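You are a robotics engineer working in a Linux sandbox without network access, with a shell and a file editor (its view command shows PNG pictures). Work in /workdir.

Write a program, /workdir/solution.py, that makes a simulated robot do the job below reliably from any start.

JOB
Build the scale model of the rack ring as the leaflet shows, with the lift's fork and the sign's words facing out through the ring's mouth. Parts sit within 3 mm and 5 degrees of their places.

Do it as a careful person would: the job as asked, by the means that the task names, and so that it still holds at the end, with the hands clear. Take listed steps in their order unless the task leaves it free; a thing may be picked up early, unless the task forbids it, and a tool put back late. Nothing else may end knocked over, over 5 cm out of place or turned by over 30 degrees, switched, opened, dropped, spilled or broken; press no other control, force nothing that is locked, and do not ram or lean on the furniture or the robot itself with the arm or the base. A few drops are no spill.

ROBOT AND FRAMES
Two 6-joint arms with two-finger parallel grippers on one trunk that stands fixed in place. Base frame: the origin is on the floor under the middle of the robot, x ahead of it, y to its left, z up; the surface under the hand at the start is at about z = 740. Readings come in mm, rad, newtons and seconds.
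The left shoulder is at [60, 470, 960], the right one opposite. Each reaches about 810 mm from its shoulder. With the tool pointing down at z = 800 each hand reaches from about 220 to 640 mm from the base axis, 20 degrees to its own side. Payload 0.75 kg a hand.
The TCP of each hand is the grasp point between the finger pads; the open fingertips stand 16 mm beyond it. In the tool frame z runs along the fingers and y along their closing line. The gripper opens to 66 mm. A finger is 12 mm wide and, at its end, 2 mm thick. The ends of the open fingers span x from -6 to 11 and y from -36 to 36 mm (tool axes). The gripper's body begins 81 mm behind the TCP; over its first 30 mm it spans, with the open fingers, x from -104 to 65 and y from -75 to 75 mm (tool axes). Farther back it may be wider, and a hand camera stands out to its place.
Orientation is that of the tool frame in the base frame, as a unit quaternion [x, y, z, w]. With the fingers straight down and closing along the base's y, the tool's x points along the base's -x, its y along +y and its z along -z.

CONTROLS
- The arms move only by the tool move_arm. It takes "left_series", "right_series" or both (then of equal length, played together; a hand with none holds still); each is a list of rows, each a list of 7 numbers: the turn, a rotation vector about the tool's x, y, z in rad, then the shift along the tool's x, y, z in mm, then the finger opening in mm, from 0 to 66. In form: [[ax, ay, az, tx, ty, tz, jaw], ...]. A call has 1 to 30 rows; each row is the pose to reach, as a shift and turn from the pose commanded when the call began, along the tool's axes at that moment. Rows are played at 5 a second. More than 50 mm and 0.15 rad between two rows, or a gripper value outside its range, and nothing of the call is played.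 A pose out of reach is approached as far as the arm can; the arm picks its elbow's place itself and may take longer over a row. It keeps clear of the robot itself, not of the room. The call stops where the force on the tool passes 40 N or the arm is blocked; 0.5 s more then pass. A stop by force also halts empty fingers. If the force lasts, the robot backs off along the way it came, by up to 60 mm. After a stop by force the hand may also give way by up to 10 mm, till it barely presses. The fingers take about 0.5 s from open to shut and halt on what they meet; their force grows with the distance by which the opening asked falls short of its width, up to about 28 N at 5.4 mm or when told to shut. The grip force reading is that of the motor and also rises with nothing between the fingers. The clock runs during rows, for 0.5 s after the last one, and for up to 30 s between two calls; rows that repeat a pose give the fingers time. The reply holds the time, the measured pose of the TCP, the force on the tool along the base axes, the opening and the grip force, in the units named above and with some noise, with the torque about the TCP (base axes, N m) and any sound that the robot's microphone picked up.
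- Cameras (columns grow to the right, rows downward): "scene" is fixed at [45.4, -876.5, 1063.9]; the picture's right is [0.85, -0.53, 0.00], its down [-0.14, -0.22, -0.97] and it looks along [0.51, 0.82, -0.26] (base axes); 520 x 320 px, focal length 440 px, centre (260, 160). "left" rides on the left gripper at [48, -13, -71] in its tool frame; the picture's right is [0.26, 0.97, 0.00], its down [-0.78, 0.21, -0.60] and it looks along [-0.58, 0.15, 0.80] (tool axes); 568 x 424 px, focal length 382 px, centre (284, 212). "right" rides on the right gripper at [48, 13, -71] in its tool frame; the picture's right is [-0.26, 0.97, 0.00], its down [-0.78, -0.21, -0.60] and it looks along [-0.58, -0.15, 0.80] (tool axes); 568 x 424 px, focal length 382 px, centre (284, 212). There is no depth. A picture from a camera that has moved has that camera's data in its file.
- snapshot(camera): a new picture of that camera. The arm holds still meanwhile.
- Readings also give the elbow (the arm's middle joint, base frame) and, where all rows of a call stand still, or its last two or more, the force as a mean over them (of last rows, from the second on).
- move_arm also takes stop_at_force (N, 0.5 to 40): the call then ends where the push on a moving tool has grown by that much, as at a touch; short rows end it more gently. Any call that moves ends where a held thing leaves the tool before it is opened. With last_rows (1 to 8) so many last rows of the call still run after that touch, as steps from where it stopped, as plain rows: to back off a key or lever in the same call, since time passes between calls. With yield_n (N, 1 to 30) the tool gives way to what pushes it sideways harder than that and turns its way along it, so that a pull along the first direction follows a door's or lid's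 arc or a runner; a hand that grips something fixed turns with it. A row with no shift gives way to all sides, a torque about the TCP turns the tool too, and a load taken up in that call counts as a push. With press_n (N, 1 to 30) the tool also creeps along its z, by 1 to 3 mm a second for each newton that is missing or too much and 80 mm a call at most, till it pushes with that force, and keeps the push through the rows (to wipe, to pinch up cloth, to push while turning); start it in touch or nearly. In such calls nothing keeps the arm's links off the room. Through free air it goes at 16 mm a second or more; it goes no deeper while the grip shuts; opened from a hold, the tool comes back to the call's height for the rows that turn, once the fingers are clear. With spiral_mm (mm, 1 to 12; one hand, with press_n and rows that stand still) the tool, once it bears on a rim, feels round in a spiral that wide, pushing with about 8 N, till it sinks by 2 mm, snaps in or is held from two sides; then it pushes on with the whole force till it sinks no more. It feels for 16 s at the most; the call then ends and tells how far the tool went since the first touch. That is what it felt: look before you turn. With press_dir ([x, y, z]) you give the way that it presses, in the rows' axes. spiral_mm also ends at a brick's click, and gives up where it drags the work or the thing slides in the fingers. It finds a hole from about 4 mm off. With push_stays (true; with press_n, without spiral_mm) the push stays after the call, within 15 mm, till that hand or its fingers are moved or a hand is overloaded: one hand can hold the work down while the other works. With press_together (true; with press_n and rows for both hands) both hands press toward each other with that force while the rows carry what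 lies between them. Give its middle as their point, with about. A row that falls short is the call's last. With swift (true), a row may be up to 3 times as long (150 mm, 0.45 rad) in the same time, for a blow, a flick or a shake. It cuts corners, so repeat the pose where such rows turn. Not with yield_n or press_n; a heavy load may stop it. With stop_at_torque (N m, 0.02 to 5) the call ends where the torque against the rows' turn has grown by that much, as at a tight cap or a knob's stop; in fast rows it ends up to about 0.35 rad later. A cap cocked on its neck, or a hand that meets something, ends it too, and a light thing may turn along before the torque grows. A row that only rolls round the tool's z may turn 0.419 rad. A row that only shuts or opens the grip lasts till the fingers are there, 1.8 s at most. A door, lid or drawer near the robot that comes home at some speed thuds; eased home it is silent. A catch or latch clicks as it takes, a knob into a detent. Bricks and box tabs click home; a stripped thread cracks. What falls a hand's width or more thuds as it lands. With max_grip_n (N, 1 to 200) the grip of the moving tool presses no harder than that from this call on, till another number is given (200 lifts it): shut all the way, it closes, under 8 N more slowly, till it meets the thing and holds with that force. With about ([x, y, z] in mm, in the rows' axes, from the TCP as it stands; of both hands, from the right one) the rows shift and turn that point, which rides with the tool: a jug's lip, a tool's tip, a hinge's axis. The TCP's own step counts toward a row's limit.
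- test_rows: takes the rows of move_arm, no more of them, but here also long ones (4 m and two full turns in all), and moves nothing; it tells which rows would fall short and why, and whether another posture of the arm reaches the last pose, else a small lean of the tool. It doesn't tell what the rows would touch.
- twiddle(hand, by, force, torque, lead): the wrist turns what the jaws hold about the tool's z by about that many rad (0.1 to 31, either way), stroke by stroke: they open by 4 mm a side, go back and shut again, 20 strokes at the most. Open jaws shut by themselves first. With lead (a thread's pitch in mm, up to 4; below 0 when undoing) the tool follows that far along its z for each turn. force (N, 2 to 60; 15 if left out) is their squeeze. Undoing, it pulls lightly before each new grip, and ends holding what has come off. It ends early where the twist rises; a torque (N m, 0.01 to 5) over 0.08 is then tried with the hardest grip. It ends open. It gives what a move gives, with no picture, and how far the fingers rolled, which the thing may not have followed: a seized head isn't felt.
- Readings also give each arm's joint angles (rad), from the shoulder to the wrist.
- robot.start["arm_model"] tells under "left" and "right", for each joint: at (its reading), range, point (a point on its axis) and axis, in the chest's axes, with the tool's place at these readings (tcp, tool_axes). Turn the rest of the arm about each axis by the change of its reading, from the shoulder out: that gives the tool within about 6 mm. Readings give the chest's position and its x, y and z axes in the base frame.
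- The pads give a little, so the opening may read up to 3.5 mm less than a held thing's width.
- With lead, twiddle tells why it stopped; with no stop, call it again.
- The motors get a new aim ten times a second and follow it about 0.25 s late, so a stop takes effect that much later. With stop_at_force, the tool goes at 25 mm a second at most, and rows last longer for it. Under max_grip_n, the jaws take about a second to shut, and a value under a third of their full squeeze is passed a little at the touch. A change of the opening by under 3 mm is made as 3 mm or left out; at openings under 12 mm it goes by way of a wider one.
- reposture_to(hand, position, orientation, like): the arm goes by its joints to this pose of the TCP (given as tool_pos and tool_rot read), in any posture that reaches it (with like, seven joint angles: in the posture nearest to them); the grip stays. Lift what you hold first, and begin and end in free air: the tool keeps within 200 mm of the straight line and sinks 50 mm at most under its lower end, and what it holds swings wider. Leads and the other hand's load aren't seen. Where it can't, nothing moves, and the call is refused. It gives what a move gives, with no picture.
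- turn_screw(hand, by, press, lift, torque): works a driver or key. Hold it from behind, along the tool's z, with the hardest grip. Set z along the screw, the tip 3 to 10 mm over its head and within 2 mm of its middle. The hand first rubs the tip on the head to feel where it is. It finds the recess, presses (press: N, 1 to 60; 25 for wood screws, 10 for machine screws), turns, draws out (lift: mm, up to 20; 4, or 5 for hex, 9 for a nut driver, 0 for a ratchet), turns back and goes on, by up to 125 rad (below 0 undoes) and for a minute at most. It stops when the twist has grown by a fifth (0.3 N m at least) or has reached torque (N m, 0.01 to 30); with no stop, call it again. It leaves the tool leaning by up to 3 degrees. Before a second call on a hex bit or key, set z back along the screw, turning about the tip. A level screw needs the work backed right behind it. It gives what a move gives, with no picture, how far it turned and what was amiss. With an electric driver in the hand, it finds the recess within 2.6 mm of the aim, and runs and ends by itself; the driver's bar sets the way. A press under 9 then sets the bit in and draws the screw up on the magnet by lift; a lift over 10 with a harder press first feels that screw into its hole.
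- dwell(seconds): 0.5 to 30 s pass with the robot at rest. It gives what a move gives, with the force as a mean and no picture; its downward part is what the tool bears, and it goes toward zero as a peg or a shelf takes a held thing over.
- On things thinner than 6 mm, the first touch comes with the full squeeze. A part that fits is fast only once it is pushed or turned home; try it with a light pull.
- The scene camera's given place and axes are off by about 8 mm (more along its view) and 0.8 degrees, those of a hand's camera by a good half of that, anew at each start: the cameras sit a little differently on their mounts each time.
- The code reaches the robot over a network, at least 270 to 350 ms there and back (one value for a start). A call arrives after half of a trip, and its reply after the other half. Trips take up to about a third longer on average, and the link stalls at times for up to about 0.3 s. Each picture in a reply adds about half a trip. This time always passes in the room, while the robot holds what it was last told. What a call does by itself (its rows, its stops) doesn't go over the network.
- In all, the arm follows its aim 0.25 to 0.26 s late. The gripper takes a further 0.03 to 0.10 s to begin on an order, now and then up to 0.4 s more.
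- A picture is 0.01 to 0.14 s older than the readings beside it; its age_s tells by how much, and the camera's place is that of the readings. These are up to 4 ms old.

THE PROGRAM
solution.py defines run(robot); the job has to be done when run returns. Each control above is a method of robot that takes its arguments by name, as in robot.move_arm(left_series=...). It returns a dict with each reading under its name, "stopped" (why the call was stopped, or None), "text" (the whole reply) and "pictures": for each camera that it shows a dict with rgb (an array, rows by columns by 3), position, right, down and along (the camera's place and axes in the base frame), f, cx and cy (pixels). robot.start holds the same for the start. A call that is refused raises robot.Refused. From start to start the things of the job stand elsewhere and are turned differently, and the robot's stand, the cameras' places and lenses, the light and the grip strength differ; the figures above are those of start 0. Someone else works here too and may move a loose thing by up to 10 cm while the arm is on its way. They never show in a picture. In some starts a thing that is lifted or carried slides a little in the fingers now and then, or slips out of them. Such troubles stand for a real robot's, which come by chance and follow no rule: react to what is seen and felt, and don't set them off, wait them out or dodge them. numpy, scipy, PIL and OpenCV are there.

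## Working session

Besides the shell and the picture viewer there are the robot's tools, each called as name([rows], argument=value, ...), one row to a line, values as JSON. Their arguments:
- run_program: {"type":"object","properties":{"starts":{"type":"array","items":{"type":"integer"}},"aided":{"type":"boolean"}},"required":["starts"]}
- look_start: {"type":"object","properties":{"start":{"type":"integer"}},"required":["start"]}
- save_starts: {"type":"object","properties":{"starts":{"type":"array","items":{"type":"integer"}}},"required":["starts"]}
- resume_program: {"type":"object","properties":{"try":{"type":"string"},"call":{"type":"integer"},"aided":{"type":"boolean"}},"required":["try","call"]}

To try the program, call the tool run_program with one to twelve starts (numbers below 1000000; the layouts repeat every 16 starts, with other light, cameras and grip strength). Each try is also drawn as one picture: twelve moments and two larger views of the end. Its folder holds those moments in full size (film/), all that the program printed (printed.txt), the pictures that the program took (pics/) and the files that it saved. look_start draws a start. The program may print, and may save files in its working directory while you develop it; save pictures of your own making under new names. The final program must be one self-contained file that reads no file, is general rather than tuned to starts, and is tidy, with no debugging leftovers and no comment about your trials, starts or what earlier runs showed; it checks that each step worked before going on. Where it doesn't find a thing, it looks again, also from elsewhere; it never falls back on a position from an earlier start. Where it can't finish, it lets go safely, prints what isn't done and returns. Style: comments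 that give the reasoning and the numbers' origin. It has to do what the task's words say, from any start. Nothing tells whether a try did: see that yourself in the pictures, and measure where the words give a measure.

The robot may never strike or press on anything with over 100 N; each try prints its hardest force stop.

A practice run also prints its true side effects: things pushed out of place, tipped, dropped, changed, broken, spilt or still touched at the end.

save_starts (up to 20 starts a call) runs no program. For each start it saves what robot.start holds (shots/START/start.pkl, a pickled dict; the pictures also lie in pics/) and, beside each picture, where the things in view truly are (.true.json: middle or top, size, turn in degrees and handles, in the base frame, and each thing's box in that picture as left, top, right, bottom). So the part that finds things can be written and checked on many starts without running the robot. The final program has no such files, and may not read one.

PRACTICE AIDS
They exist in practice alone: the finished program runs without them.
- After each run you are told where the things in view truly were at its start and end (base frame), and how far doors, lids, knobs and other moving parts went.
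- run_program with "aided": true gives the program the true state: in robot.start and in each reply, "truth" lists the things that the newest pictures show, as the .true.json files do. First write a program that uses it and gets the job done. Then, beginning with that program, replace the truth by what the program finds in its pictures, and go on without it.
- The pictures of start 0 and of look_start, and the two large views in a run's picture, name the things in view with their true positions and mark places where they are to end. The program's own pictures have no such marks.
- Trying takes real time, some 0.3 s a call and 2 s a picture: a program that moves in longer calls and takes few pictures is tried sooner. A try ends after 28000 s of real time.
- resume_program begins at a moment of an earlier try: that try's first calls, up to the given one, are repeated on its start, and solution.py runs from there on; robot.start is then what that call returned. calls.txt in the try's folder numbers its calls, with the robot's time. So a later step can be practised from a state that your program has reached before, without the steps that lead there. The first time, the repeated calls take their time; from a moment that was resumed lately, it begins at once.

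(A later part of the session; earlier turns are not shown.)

```bash
cd /workdir && cat src/e_fit.py src/f_find.py
```

```text
# ======================================================================================
# Fitting shapes to pictures by their edges
# ======================================================================================

class Var:
    """A pose that a fit may change, with what is known of it beforehand.

    spread is the doubt in its three turns (degrees) and its three shifts (mm); None holds it fixed."""

    def __init__(self, T, spread=None):
        self.T, self.prior, self.spread, self.free = T, T, spread, spread is not None
        if self.free:
            self.info = np.diag((np.asarray(spread) * np.repeat([DEG, 1], 3)) ** -2)


def product(chain):
    T = np.eye(4)
    for var in chain:
        T = T @ var.T
    return T


def leverage(chain, P, direction, index):
    """How far the nudges of a chain's free Vars move world points along the given directions."""
    J, parent = np.zeros((len(P), 6 * len(index))), np.eye(4)
    for var in chain:
        here = parent @ var.T
        if var in index:
            k, R = 6 * index[var], parent[:3, :3]
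            J[:, k:k + 6] += np.c_[np.cross(P - here[:3, 3], direction) @ R, direction @ R]
        parent = here
    return J


def soften(edges, blur):
    """Blur a field of edges so that a lone edge keeps its size, and no crowd of them passes 1."""
    pairs = np.ascontiguousarray(edges, np.complex64)[..., None].view(np.float32)
    soft = cv2.GaussianBlur(pairs, (0, 0), blur).view(np.complex64)[..., 0] * blur * 2.5
    return soft / np.maximum(np.abs(soft), 1)


class Picture:
    """One picture, with its gradients in brightness and two colour differences."""

    # Colour differences are weighted up: white parts on pale wood differ mostly in hue.
    MIX = np.array([[0.333, 0.333, 0.333], [0.7, -0.7, 0], [0.5, 0.5, -1.0]], np.float32)

    def __init__(self, shot):
        self.rgb = np.asarray(shot["rgb"], np.uint8)
        self.f, self.c = float(shot["f"]), np.array([shot["cx"], shot["cy"]]) - 0.5
        axes = np.c_[shot["right"], shot["down"], shot["along"]]
        self.given = pose(Rotation.from_matrix(axes).as_matrix(), shot["position"])
        self.size = np.array(self.rgb.shape[1::-1])
        image = cv2.GaussianBlur(self.rgb.astype(np.float32) @ self.MIX.T, (0, 0), 0.6)
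        self.gx = cv2.Sobel(image, -1, 1, 0, scale=1 / 8)
        self.gy = cv2.Sobel(image, -1, 0, 1, scale=1 / 8)
        self.grain = max(0.7, float(np.percentile(np.hypot(norm(self.gx), norm(self.gy)), 40)))
        self.glare = cv2.erode(cv2.blur(self.rgb[..., 1], (3, 3)), np.ones((5, 5))) > 245  # white shows no edge here
        self.fields = {}

    def thin(self):
        """Edges, one pixel wide, as numbers of size up to 1 whose angle is twice their normal's.

        Summed along a shape's edges, true edges then add up while clutter cancels out."""
        g = (self.gx * self.gx - self.gy * self.gy).sum(2) + 2j * (self.gx * self.gy).sum(2)
        full, angle = np.sqrt(np.abs(g)).astype(np.float32), np.angle(g).astype(np.float32) / 2
        rows, columns = np.indices(full.shape, np.float32)
        size = np.maximum(full - 1.8 * self.grain, 0)
        for sign in (1, -1):
            size *= full >= cv2.remap(full, columns + sign * np.cos(angle), rows + sign * np.sin(angle), cv2.INTER_LINEAR)
        return size / (size + 2) * np.exp(2j * angle)

    def field(self, blur):
        if blur not in self.fields:
            self.fields[blur] = np.pad(soften(self.thin, blur), 1)
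        return self.fields[blur]

    def agreement(self, uv, normal, blur):
        """From -1 to 1: how well the picture shows an edge with this normal at these pixels."""
        at = np.clip(np.rint(uv).astype(int) + 1, 0, self.size + 1)
        return (self.field(blur)[at[..., 1], at[..., 0]] * (normal[..., 0] - 1j * normal[..., 1]) ** 2).real

    def project(self, P):
        """Pixels of points given in the camera's frame."""
        return self.f * P[..., :2] / np.maximum(P[..., 2:], 1.0) + self.c

    def inside(self, uv, margin=2):
        return ((uv > margin) & (uv < self.size - 1 - margin)).all(-1)

    def edges_near(self, uv, normal, reach, most=4):
        """The strongest edges across each normal: their offsets (px) and their credibility (0 to 1)."""
        steps = np.arange(-reach - 1, reach + 2)
        along = normal[:, ::-1] * [-1, 1]
        across, askew = 0, 0
        for side in (-1.2, 0, 1.2):  # a short stretch of the edge evens out grain and jags
            at = (uv + side * along)[:, None] + steps[:, None] * normal[:, None]
            gx, gy = (cv2.remap(g, at.astype(np.float32), None, cv2.INTER_CUBIC) for g in (self.gx, self.gy))
            across = across + (gx * normal[:, :1, None] + gy * normal[:, 1:, None]) / 3
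            askew = askew + (gx * along[:, :1, None] + gy * along[:, 1:, None]) / 3
        across, askew = norm(across), norm(askew)[:, 1:-1]
        before, here, after = across[:, :-2], across[:, 1:-1], across[:, 2:]
        peak = (here >= before) & (here > after)
        offset = steps[1:-1] + 0.5 * (after - before) / np.maximum(2 * here - before - after, 1e-6)
        strength = np.maximum(here - 2 * askew - 1.2 * self.grain, 0) * peak
        # Sharpening leaves a faint echo beside each strong edge.
        strength *= here > 0.3 * cv2.dilate(here.astype(np.float32), np.ones((1, 7)))
        best = np.argsort(-strength, 1)[:, :most]
        strength = np.take_along_axis(strength, best, 1)
        return np.take_along_axis(offset, best, 1).clip(-reach - 1, reach + 1), strength / (strength + 3.0)


class Sight:
    """One shape in one picture. Camera and shape are each placed by a chain of Vars."""

    def __init__(self, picture, camera, shape, chain, blockers=()):
        self.picture, self.camera, self.shape, self.chain = picture, camera, shape, chain
        self.blockers = blockers  # blockers: (shape, chain, mm to grow it by)

    def relative(self):
        return inv(product(self.camera)) @ product(self.chain)

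    def unhidden(self, eye, P, keep):
        keep = keep[~self.shape.hides(eye, P[keep], -self.shape.plump)]
        here = product(self.chain)
        for other, chain, grow in self.blockers:
            if len(keep):
                to_other = inv(product(chain)) @ here
                keep = keep[~other.hides(carry(to_other, eye), carry(to_other, P[keep]), grow)]
        return keep

    def choose(self, margin=2):
        """Pick the edge points that can be seen, and weigh them by the length of edge they stand for."""
        shape, picture, M = self.shape, self.picture, self.relative()
        eye, P = inv(M)[:3, 3], carry(M, shape.P)
        facing = np.einsum("nkd,nd->nk", shape.faces, eye - shape.P)
        keep = np.flatnonzero((P[:, 2] > 15) & picture.inside(picture.project(P), margin) & (facing.prod(1) <= 0))
        keep = self.unhidden(eye, shape.P, keep)
        uv = picture.project(P[keep])
        along = picture.project(carry(M, shape.P[keep] + 0.1 * shape.step[keep])) - uv
        length, along = 10 * norm(along), unit(along)
        weight = shape.weight[keep] * np.minimum(length / 4, 1)
        if len(keep) > 1:  # two edges within 2.5 px blur into one that lies at neither
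            i, j = cKDTree(uv).query_pairs(4.0, output_type="ndarray").T
            apart = np.abs(cross2(along[i], uv[j] - uv[i]))
            close = (np.abs(cross2(along[i], along[j])) < 0.25) & (apart > 0.35) & (apart < 2.5)
            close &= shape.edge[keep[i]] != shape.edge[keep[j]]
            weight[np.unique(np.r_[i[close], j[close]])] *= 0.25
        self.keep, self.uv, self.weight = keep, uv, weight
        self.normal = along[:, ::-1] * [1, -1]

    def measure(self, reach):
        self.choose()
        self.offset = self.credit = np.zeros((0, 4))
        if len(self.keep):
            self.offset, self.credit = self.picture.edges_near(self.uv, self.normal, reach)

    def errors(self, blur):
        """Per point: how far (px) the matching edge lies along the normal, and how sure the match is."""
        uv = self.picture.project(carry(self.relative(), self.shape.P[self.keep]))
        miss = self.offset - ((uv - self.uv) * self.normal).sum(1)[:, None]
        like = self.credit * np.exp(-0.5 * (miss / blur) ** 2)
        total = like.sum(1)
        return (like * miss).sum(1) / (total + 1e-9), total / (total + 0.12)

    def equations(self, index, sure, noise):
        """The px that each free Var's nudges move the points across their edges, and the points' weights."""
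        C = product(self.camera)
        P = carry(product(self.chain), self.shape.P[self.keep])
        Pc = carry(inv(C), P)
        slope = np.c_[self.normal, -(self.normal * Pc[:, :2]).sum(1) / Pc[:, 2]] * self.picture.f / Pc[:, 2:]
        slope = slope @ C[:3, :3].T
        # Points of one edge share its errors, so a long edge counts less than its points.
        w, edge = self.weight * sure, self.shape.edge[self.keep]
        w = w / (1 + np.bincount(edge, w)[edge] / 12) / noise ** 2
        return leverage(self.chain, P, slope, index) - leverage(self.camera, P, slope, index), w

    def colours(self):
        """For each coloured patch in view, its colour and whether the picture shows it there."""
        M, seen = self.relative(), []
        eye = inv(M)[:3, 3]
        P = np.array([p for _, p, _ in self.shape.patches]).reshape(-1, 3)
        uv = self.picture.project(carry(M, P))
        for k in self.unhidden(eye, P, np.flatnonzero(self.picture.inside(uv))):
            colour, point, normal = self.shape.patches[k]
            if unit(eye - point) @ normal > 0.25:
                rgb = cv2.getRectSubPix(self.picture.rgb, (3, 3), tuple(uv[k])).mean((0, 1))
                seen.append((colour, is_colour(colour, rgb)))
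        return seen


def is_colour(name, rgb):
    """Told mostly by hue, with wide limits, as exposure and colour cast vary a lot."""
    hue, saturation, value = cv2.cvtColor(np.float32([[rgb]]), cv2.COLOR_RGB2HSV)[0, 0]
    return {"red": (hue < 16 or hue > 335) and saturation > 0.22, "orange": 10 < hue < 48 and saturation > 0.45,
            "green": 85 < hue < 170 and saturation > 0.15, "blue": 195 < hue < 250 and saturation > 0.3,
            "grey": saturation < 0.25, "pale": saturation < 0.25 and value > 50, "dark": saturation < 0.3 and value < 190}[name]


def cross2(a, b):
    return a[..., 0] * b[..., 1] - a[..., 1] * b[..., 0]


def free_vars(sights):
    return {v: k for k, v in enumerate(dict.fromkeys(v for s in sights for v in s.camera + s.chain if v.free))}


def fit(sights, reaches):
    """Move the free Vars till the shapes' edges lie on the pictures' edges; returns their covariance.

    Every point is drawn softly to all edges near it, and the softness shrinks with the reach (px)."""
    index = free_vars(sights)
    for reach in reaches:
        for s in sights:
            s.measure(reach)
        for blur in np.geomspace(reach / 2, max(reach / 5, 0.6), 4):
            H = block_diag(*(v.info for v in index))
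            g = H @ np.concatenate([gap(v.prior, v.T) for v in index])
            for s in sights:
                if len(s.keep):
                    miss, sure = s.errors(blur)
                    J, w = s.equations(index, sure, 0.6 * blur)
                    H += J.T @ (w[:, None] * J)
                    g += J.T @ (w * miss)
            for v, step in zip(index, np.linalg.solve(H, g).reshape(-1, 6)):
                v.T = nudged(v.T, step)
    return np.linalg.inv(H)


def support(sights):
    """How many points' worth of edge should show, and the share of it that does."""
    due = found = 0.0
    for s in sights:
        s.measure(3)
        sure, glare = s.errors(0.9)[1], s.picture.glare[tuple(np.rint(s.uv).astype(int).T[::-1])]
        due, found = due + s.weight @ np.where(glare, 0.25 + 0.75 * sure, 1), found + s.weight @ sure
    return due, found / (due + 1e-9)


def colour_match(sights, unseen=1.0):
    """The share of patches that look right, for the colour that does worst; `unseen` where none is in view."""
    seen = [patch for s in sights for patch in s.colours()]
    return min((np.mean([right for name, right in seen if name == colour]) for colour, _ in seen), default=unseen)


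def scan(sights, moves, blur, margin=-20):
    """How well the pictures would fit if the shape were moved so (poses in its own frame)."""
    score = np.zeros(len(moves))
    for s in sights:
        s.choose(margin)
        every = 1 + len(s.keep) // 100
        P, step, weight = s.shape.P[s.keep[::every]], s.shape.step[s.keep[::every]], s.weight[::every] * every
        for k in range(0, len(moves), 4000):
            M = s.relative() @ moves[k:k + 4000]
            uv = s.picture.project(carry(M, P))
            along = unit(s.picture.project(carry(M, P + 0.1 * step)) - uv)
            score[k:k + 4000] += s.picture.agreement(uv, along[..., ::-1] * [1, -1], blur) @ weight
    return score


def jog(var, sights):
    """Try a shape's Var all over its wide doubts (2.5 mm or degrees and more), so that a fit begins at the right edges."""
    chain, pitch = sights[0].chain, np.repeat([1.2 / sights[0].shape.radius / DEG, 1.2], 3)
    rows = grid(*(within(1.6 * doubt, step) if doubt >= 2.5 else [0] for doubt, step in zip(var.spread, pitch)))
    tried, rest = changes(rows), product(chain[chain.index(var) + 1:])
    tried = pose(tried[:, :3, :3] @ var.T[:3, :3], var.T[:3, 3] + rows[:, 3:])
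    score = scan(sights, inv(var.T @ rest) @ tried @ rest, 2.5) / (sum(s.weight.sum() for s in sights) + 10)
    var.T = tried[np.argmax(score - 0.015 * norm(rows / var.spread) ** 2)]


def aim_search(sights, turn_by, roll_by, blur=2.0, most=3):
    """The likeliest turns of the camera (up to so many rad) that bring the shapes onto the picture's edges."""
    picture, camera = sights[0].picture, product(sights[0].camera)
    for s in sights:
        s.choose()
    P = np.vstack([carry(s.relative(), s.shape.P[s.keep]) for s in sights])
    normal, weight = np.vstack([s.normal for s in sights]), np.hstack([s.weight for s in sights])
    if len(P) < 5:
        return []
    some = np.linspace(0, len(P) - 1, min(len(P), 260)).astype(int)
    P, normal, weight = P[some], normal[some], weight[some]
    pitch = 1.5 * blur / picture.f
    spread = np.sqrt(np.mean(norm(picture.project(P) - picture.project(P).mean(0)) ** 2)) + 1
    pans = np.arange(-turn_by, turn_by + 1e-9, pitch)
    rolls = np.linspace(-roll_by, roll_by, 1 + 2 * int(np.ceil(roll_by * spread / (1.5 * blur))))
    axis = unit(P.mean(0))
    across = unit(np.cross(Y, axis))
    turns = Rotation.from_rotvec(grid(pans, pans) @ np.array([across, np.cross(axis, across)])).as_matrix()
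    score = np.array([picture.agreement(picture.project((P @ rot(axis * roll).T) @ turns.transpose(0, 2, 1)),
                                        normal, blur) @ weight for roll in rolls])
    best = score.max(0).reshape(len(pans), -1).astype(np.float32)
    peaks = np.flatnonzero(best == cv2.dilate(best, np.ones((5, 5))))
    peaks = peaks[np.argsort(-best.flat[peaks])][:most]
    return [camera @ pose((turns[k] @ rot(axis * rolls[score[:, k].argmax()])).T) for k in peaks]


class Chart:
    """The edges of several views, projected down onto level planes, for finding things that stand.

    A thing's level edges fall on one another at their own height only, so other edges fade."""

    def __init__(self, views, area, cell):
        self.origin, self.cell, self.shots = np.array(area[::2], float), cell, []
        self.size = np.array([fft.next_fast_len(int(n)) for n in (area[1::2] - self.origin) / cell])
        self.level, self.candidates = functools.cache(self.level), functools.cache(self.candidates)
        for view in views:
            picture, camera = view.picture, view.camera()
            v, u = np.nonzero((np.abs(picture.thin) > 0.15) & view.past_fingers())
            edges, uv = picture.thin[v, u], np.c_[u, v] - picture.c
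            along = np.c_[-np.sin(np.angle(edges) / 2), np.cos(np.angle(edges) / 2)]
            rays = [np.c_[(uv + k * along) / picture.f, np.ones(len(uv))] @ camera[:3, :3].T for k in (0, 1)]
            steep = unit(rays[0])[:, 2] < -0.35
            self.shots.append((view, np.abs(edges[steep]), [r[steep, :2] / r[steep, 2:] for r in rays]))

    def level(self, z):
        """The spectrum of the mean edges at this height."""
        total, cover, coarse = 0, 0.3, self.size // 5
        cells = self.origin + (np.indices(coarse).reshape(2, -1).T + 0.5) * self.cell * self.size / coarse
        for view, strength, slopes in self.shots:
            eye = view.camera()[:3, 3]
            a, b = ((eye[:2] + (z - eye[2]) * slope - self.origin) / self.cell for slope in slopes)
            inside = ((a > 0) & (a < self.size - 1)).all(1)
            total = total + soften(splat(a[inside], (b - a)[inside], strength[inside], self.size), 1.2)
            cover = cover + view.shows(at_height(cells, z), view.camera(), 20 * DEG)
        return fft.fft2(total / cv2.resize(np.float32(cover).reshape(coarse), self.size[::-1]))

    def candidates(self, shape, turns, floor, most):
        """The poses, standing at that height, in which a shape's chief level edges match best."""
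        chief = (np.abs(shape.step[:, 2]) < 1e-6) & (shape.weight == 1)
        P, step = (shape.P[chief] - shape.centre * [1, 1, 0]), shape.step[chief]
        best, best_yaw = np.full(self.size, -1, np.float32), np.zeros(self.size)
        steps = int(0.8 * np.pi * norm(P[:, :2]).max() / self.cell / turns) + 2
        for yaw in np.linspace(0, 2 * np.pi / turns, steps, endpoint=False):
            spectrum, R = 0, rot(Z * yaw)[:2, :2]
            for z in np.unique(P[:, 2].round()):
                at = P[:, 2].round() == z
                mask = splat(P[at, :2] @ R.T / self.cell, step[at, :2] @ R.T, 1.0, self.size)
                spectrum = spectrum + self.level(floor + z) * fft.fft2(mask).conj()
            score = fft.ifft2(spectrum).real
            best_yaw[score > best] = yaw
            best = np.maximum(best, score)
        peaks = np.argwhere(best == cv2.dilate(best, np.ones((7, 7))))
        peaks = peaks[np.argsort(-best[tuple(peaks.T)])[:most]]
        return [flat(*(self.origin + self.cell * at), floor, best_yaw[tuple(at)]) @ shift(shape.centre * [-1, -1, 0])
                for at in peaks]


def splat(points, steps, strength, size):
    """Short pieces of edge summed into cells (which wrap round), each by its length and twice its angle."""
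    cells = np.zeros(size, np.complex64)
    values = strength * (steps[:, 0] + 1j * steps[:, 1]) ** 2 / np.maximum(norm(steps), 1e-9)
    np.add.at(cells, tuple((np.rint(points).astype(int) % size).T), values.astype(np.complex64))
    return cells
```

```bash
cd /workdir && cat src/j_look.py
```

```text
# ======================================================================================
# Looking: what the pictures tell about the arms and the things
# ======================================================================================

# Spreads for Vars: three turns (degrees) and three shifts (mm).
UNCALIBRATED = (4, 4, 4, 15, 15, 15)  # a camera, by the task's figures
CALIBRATED = (0.2, 0.2, 0.2, 0.9, 0.9, 0.9)  # a tool, by the scatter that the calibration leaves
MOUNTED = (0.6, 0.6, 0.6, 6, 6, 8)  # a camera on its hand, by the task's figures
REMOTE = (0.35, 0.35, 0.35, 1.6, 1.6, 1.6)  # one tool against the other
SURVEYED = (0.3, 0.3, 0.7, 2.5, 2.5, 0.9)  # the board, against a calibrated tool
SEATED = (0.8, 0.8, 1.2, 0.7, 0.7, 0.7)  # a part with play on its partner
RELEASED = (2, 2, 2, 1.5, 1.5, 2)  # a part that has just been let go
GRIPPED = (1.5, 6, 2, 3, 0.7, 3)  # tool axes: the fingers leave it free to slide and to swing about y
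TABLE_AREA = (200, 850, -660, 660)  # all that the arms can reach


def standing(thing):
    """The spreads for a thing on a level top; the smaller it is, the less sure is its yaw."""
    return 0.3, 0.3, 900 / thing.shape.radius, 5, 5, 0.9


class View:
    """A hand camera's picture, with how both arms stood when it was taken."""

    def __init__(self, arms, arm, picture):
        self.arm, self.picture = arm, picture
        self.reads, self.widths = {a: a.read for a in arms}, {a: a.width for a in arms}

    def tool(self, arm):
        return arm.tool(self.reads[arm])

    def camera(self):
        return self.tool(self.arm) @ self.arm.mount

    def hand(self, arm, chain):
        """The shapes of a hand that can show in the picture, its tool being placed by this chain."""
        fingers = [(shape, chain + [Var(shift(Y * sign * self.widths[arm] / 2))]) for sign, shape in FINGERS.items()]
        return fingers if arm is self.arm else fingers + [(PALMS[arm.side], chain)]

    def past_fingers(self):
        """The pixels that the camera's own fingers leave free."""
        free = np.ones(self.picture.size[::-1], np.uint8)
        for shape, chain in self.hand(self.arm, [Var(inv(self.arm.mount))]):
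            for solid in shape.solids[:2]:
                corners = self.picture.project(carry(product(chain), solid.corners))
                cv2.fillConvexPoly(free, cv2.convexHull(corners.astype(np.int32)), 0)
        return cv2.erode(free, np.ones((7, 7))) > 0

    def shows(self, P, cameras, steepness, distance=1000):
        """Which points such a picture shows from each camera pose, seen at least so steeply from above."""
        rays, uv = P - cameras[..., None, :3, 3], self.picture.project(carry(inv(cameras), P))
        u, v = np.moveaxis(uv.clip(0, self.picture.size - 1).astype(int), -1, 0)
        near = norm(rays) < np.minimum(distance, -rays[..., 2] / np.sin(steepness))
        return self.picture.inside(uv) & self.past_fingers()[v, u] & near


class Scene:
    """The bench as chains of Vars; doubts gives the spreads of the things that a fit may move.

    The worker's present pose is taken as exact, so that things are found where that arm will meet them."""

    def __init__(self, bench, doubts, worker=None):
        self.worker, self.tools, self.chains = worker, {}, {}
        self.holders = {arm.load: arm for arm in bench.arms if arm.load}
        for thing in bench.known():
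            doubt = doubts.get(thing)
            if thing in self.holders:
                hold = self.holders[thing].hold
                pivot = pose(hold[:3, :3], PINCH)
                self.chains[thing] = [Var(pivot, doubt), Var(inv(pivot) @ hold)]
            elif thing.seat is not None:
                self.chains[thing] = self.chains[bench.board] + [Var(thing.seat, doubt)]
                self.chains[thing][1].prior = seat_of(thing.place) if doubt is SEATED else thing.seat
            else:
                self.chains[thing] = [Var(thing.T, doubt)]
                self.chains[thing][0].prior = flat(*thing.T[:2, 3], thing.floor, yaw_of(thing.T))

    def tool(self, view, arm):
        key = arm, view.reads[arm].tobytes()
        if key not in self.tools:
            exact = arm is self.worker and view.reads[arm] is arm.read
            self.tools[key] = Var(view.tool(arm), None if exact else CALIBRATED if self.worker in (arm, None) else REMOTE)
        return self.tools[key]

    def chain(self, thing, view):
        return ([self.tool(view, self.holders[thing])] if thing in self.holders else []) + self.chains[thing]

    def sights(self, views, things):
        """A Sight of each of the things in each view that shows any of it."""
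        sights = []
        for view in views:
            camera = [self.tool(view, view.arm), Var(view.arm.mount)]
            hands = [(*part, 0.8) for arm in view.reads for part in view.hand(arm, [self.tool(view, arm)])]
            for thing in things:
                others = [(other.shape, self.chain(other, view), -0.3) for other in self.chains if other is not thing]
                sight = Sight(view.picture, camera, thing.shape, self.chain(thing, view), hands + others)
                sight.choose()
                sight.view, sight.thing = view, thing
                sights += [sight] * bool(sight.weight.sum() > 2)
        return sights

    def own_var(self, thing):
        return self.chains[thing][0 if thing in self.holders else -1]

    def keep(self):
        """Take the fitted poses as the true ones."""
        for thing, chain in self.chains.items():
            if thing in self.holders:
                self.holders[thing].hold = product(chain)
                thing.T = self.holders[thing].tool() @ product(chain)
            else:
                thing.T = product(chain)
                if thing.seat is not None:
                    thing.seat = chain[-1].T


class Lookout(Bench):
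    def look(self, arm):
        return View(self.arms, arm, Picture(self.robot.snapshot(camera=arm.side)["pictures"][arm.side]))

    def look_from(self, arm, Q, cost=0):
        """A view from the cheapest of these postures, the way there counted in; in a list, which may be empty."""
        for q in Q[np.argsort(cost + np.abs(Q - arm.posture()).max(1))[:4]]:
            try:
                self.travel(arm, q, OPEN)
            except NoWay:
                continue
            return [self.look(arm)]
        return []

    def peek(self, arm, target, distance, steepness=(50, 90)):
        return self.look_from(arm, self.viewpoints(arm, np.asarray(target, float), distance, steepness))

    def measure(self, views, doubts, worker):
        """Refine the poses of these things. Returns those that the pictures speak against; then nothing is changed."""
        scene = Scene(self, doubts, worker)
        sights = scene.sights(views, doubts)
        for thing in doubts:
            own = [s for s in sights if s.thing is thing and s.view.arm is worker]
            if own:
                jog(scene.own_var(thing), own)
        for view in {s.view for s in sights if s.view.arm is not worker}:
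            for camera in aim_search([s for s in sights if s.view is view], 0.02, 0.006, most=1):
                scene.tool(view, view.arm).T = camera @ inv(view.arm.mount)
        if sights:
            fit(sights, (5, 3, 2))
        amiss = []
        for thing in doubts:
            due, share = support([s for s in sights if s.thing is thing])
            if share < 0.5 and (due > 12 or len(doubts) == 1):
                amiss.append(thing)
        if not amiss:
            scene.keep()
        return amiss

    # ---- Calibration: the readings are off by a constant angle in each joint, and the board shows by how much

    def find_board(self):
        for (x, y), arm in itertools.product(((450, 0), (350, 150), (350, -150), (550, 200), (550, -200)), self.arms):
            for view in self.peek(arm, (x, y, TABLE), (380, 460)):
                chart = Chart([view], TABLE_AREA, 5.0)
                for T, quarter in itertools.product(chart.candidates(self.board.shape, 1, TABLE, 2), (0, 2, 1, 3)):
                    self.board.T = T @ turn(Z * quarter * np.pi / 2)  # its square outline fits four ways
                    if self.take_bearing(view):
                        return
                self.board.T = None
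        raise Trouble("the board wasn't found")

    def take_bearing(self, view):
        """Find the camera's pose over the board from the picture alone, and calibrate with it."""
        best = None
        camera = Var(view.camera(), UNCALIBRATED)
        fingers = [(*part, 1.5) for part in view.hand(view.arm, [camera, Var(inv(view.arm.mount))])]
        sight = Sight(view.picture, [camera], self.board.shape, [Var(self.board.T)], fingers)
        for camera.T in aim_search([sight], 0.16, 0.1, blur=4.0):
            covariance = fit([sight], (14, 8, 4, 2))
            due, share = support([sight])
            if due > 100 and share > 0.6 and colour_match([sight], 0) > 0.6 and (best is None or share > best[0]):
                best = share, inv(self.board.T) @ camera.T, covariance
        if best:
            self.bearings.append((view, *best[1:]))
            self.fit_arms()
        return best is not None

    def fit_mount(self, arm, views):
        """The camera's place on the hand, from the fingers' edges."""
        camera = Var(arm.given_mount, MOUNTED)
        sights = [Sight(view.picture, [camera], shape, chain) for view in views for shape, chain in view.hand(arm, [])]
        moves = shift(grid(within(18, 1.2), within(15, 1.2), within(24, 2)))
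        camera.T = inv(moves[scan(sights[:4], moves, 4.0).argmax()]) @ camera.T
        covariance = fit(sights, (10, 6, 3, 2))
        arm.mount, self.mounts[arm] = camera.T, (camera.T, whitener(covariance, 0.1, 0.15))

    def fit_arms(self):
        """Least squares for the board's place and, per arm, its offsets, its tilt and its camera's mount."""
        views, cameras, covariances = zip(*self.bearings)
        weights = np.array([whitener(covariance, 0.03, 0.2) for covariance in covariances])
        reads, cameras = np.array([view.reads[view.arm] for view in views]), np.array(cameras)

        def residuals(x):
            self.board.T, parts = flat(*x[:2], TABLE, x[2]), []
            for arm, values in zip(self.arms, x[3:].reshape(2, -1)):
                mount, weight = self.mounts[arm]
                arm.offset, arm.tilt, arm.mount = values[:6], values[6:8], nudged(mount, values[8:])
                own = np.array([view.arm is arm for view in views])
                if own.any():
                    misses = gap(self.board.T @ cameras[own], arm.tool(reads[own]) @ arm.mount)
                    parts.append((weights[own] @ misses[..., None]).ravel())
                parts += [values[:8] / DEG / [1, 0.7, 0.7, 3, 2, 3, 0.4, 0.4], weight @ values[8:]]
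            return np.concatenate(parts)

        x = np.r_[self.board.T[:2, 3], yaw_of(self.board.T), *(np.r_[a.offset, a.tilt, np.zeros(6)] for a in self.arms)]
        for loss in ("linear", "soft_l1"):
            x = least_squares(residuals, x, x_scale="jac", loss=loss, f_scale=2, max_nfev=30).x
        residuals(x)

    def calibrate(self):
        """Seven bearings per arm, from postures as unlike as possible, bring the tools to within about 1 mm."""
        self.bearings, self.mounts = [], {}
        for arm in self.arms:
            self.fit_mount(arm, [View(self.arms, arm, arm.lens)])
            arm.rest()
        self.park(self.arms[1])
        self.find_board()
        for arm in self.arms:
            self.park(self.other(arm))
            tried = [arm.posture()]
            for _ in range(14):
                Q = self.viewpoints(arm, self.board.T[:3, 3], (240, 360), (35, 90))
                novelty = norm((Q[:, None] - tried) * [2, 2, 2, 1, 1.5, 0.5]).min(1)
                for view in self.look_from(arm, Q, -4 * novelty):
                    tried.append(arm.posture())
                    self.take_bearing(view)
                views = [view for view, *_ in self.bearings if view.arm is arm]
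                if len(views) == 7:
                    break
            if len(views) < 4:
                raise Trouble(f"the {arm.side} arm couldn't be calibrated")
            self.fit_mount(arm, views)
            self.fit_arms()
        return [view for view, *_ in self.bearings]

    # ---- Finding things

    def rate(self, thing, T, views, reaches=(5, 3, 2)):
        """Fit a standing thing from a guess. Returns how well the pictures bear it out (0 to 1), and its pose."""
        thing.T = T
        scene = Scene(self, {thing: standing(thing)})
        sights = sorted(scene.sights(views, [thing]), key=lambda s: -s.weight.sum())[:6]
        thing.T = None
        if not sights:
            return 0.0, T
        fit(sights, reaches)
        due, share = support(sights)
        return share * due / (due + 5) * min(1.0, 0.1 + 1.5 * colour_match(sights)), product(scene.chains[thing])

    def search(self, things, views, area=TABLE_AREA):
        """Look for these things, standing anywhere in the area; those that aren't found are left without a pose."""
        chart = Chart(views, area, 1.5)
        for thing in things:
            thing.T = None
        for thing in things:
            rated = [(0.0, None)]
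            for T in chart.candidates(thing.outline, thing.turns, thing.floor, 14):
                middle = carry(T, thing.shape.centre)
                if all(other.shape.distance(carry(inv(other.T), middle)) > 6 for other in self.known()):
                    rated.append(self.rate(thing, T, views))
                if rated[-1][0] > 0.62:
                    break
            score, T = max(rated, key=lambda result: result[0])
            thing.T = T if score > 0.58 else None

    def find_leaflet(self):
        """It only has to be kept clear of. Its outline is searched for behind the board, facing the robot."""
        leaflet, middle, views = self.things["leaflet"], flat(800, 0, TABLE, -90 * DEG), []
        moves = changes(grid([0], [0], within(30, 2), within(300, 15), within(160, 6), [0]))
        behind = carry(inv(middle @ moves) @ self.board.T, self.board.shape.corners[:4])[..., 1].max(1) < -105
        moves = moves[behind]
        for arm in self.arms[::-1] * 3:
            views += self.peek(arm, (760, self.board.T[1, 3] + 0.15 * SHOULDER[arm.side][1], 800), (360, 480), (25, 55))
            sights = [Sight(view.picture, [Var(view.camera())], leaflet.shape, [Var(middle)]) for view in views]
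            score, leaflet.T = max((self.rate(leaflet, middle @ moves[k], views, (10, 6, 3))
                                    for k in np.argsort(-scan(sights, moves, 4.0, -300))[:12]), key=lambda result: result[0])
            if score > 0.65 and len(views) > 1:
                break

    def find_in_holder(self, views):
        """The mast and the sign stand in their holder; the stripe tells which of the sign's faces has the words."""
        base = self.things["holder"].T @ shift(0, 0, HOLDER_PLATE)
        sign = base @ shift(0, HOLDER_SIGN_AT, 0)
        for name, guesses in (("mast", [base]), ("sign", [sign, sign @ turn(Z * np.pi)])):
            thing = self.things[name]
            if thing.T is None:
                thing.floor = TABLE + HOLDER_PLATE
                score, T = max((self.rate(thing, T, views) for T in guesses), key=lambda result: result[0])
                thing.T = T if score > 0.4 else None

    def survey(self):
        views = self.calibrate()
        self.find_leaflet()
        held = [self.things["mast"], self.things["sign"]]
        for count in (5, 3, 3, 3):
            self.sweep(views, TABLE_AREA, count)
            self.search([thing for thing in self.things.values() if thing.T is None and thing not in held], views)
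            if self.things["holder"].T is not None:
                self.find_in_holder(views)
            if len(self.known()) == len(self.things):
                break
        else:
            raise Trouble("not found: " + ", ".join(name for name, thing in self.things.items() if thing.T is None))
        self.unseen, self.bearings = [], []
        # The table's edges aren't known, but it is there between the things that stand on it.
        self.table_top = ConvexHull(np.vstack([carry(thing.T, thing.dots)[:, :2] for thing in self.known()])).equations

    def sweep(self, views, area, count):
        """Add so many views per arm, each aimed to cover the most of what has been seen the least."""
        cells = grid(np.arange(*area[:2], 30), np.arange(*area[2:], 30), [TABLE + 20])
        for arm in self.arms[::-1]:
            self.park(self.other(arm))
            own = View(self.arms, arm, arm.lens)
            own.widths[arm] = OPEN
            for _ in range(count):
                seen = sum(view.shows(cells, view.camera(), 35 * DEG, 500) * (1 if view.arm is arm else 0.7) for view in views)
                worth = 0.35 ** seen * (norm(cells[:, :2] - SHOULDER[arm.side][:2]) < 760)
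                Q = self.viewpoints(arm, self.rng.choice(cells, 4000), (290, 400), (45, 90), most=300)
                gain = own.shows(cells, forward(arm.side, Q) @ arm.mount, 35 * DEG, 500) @ worth
                views += self.look_from(arm, Q, -8 * gain / (gain.max(initial=0) + 1e-9))


def whitener(covariance, degrees, mm):
    """The matrix that turns a pose's error into standard deviations, with a floor under the covariance."""
    return np.linalg.cholesky(np.linalg.inv(covariance + np.diag(np.repeat([degrees * DEG, mm], 3) ** 2))).T
```

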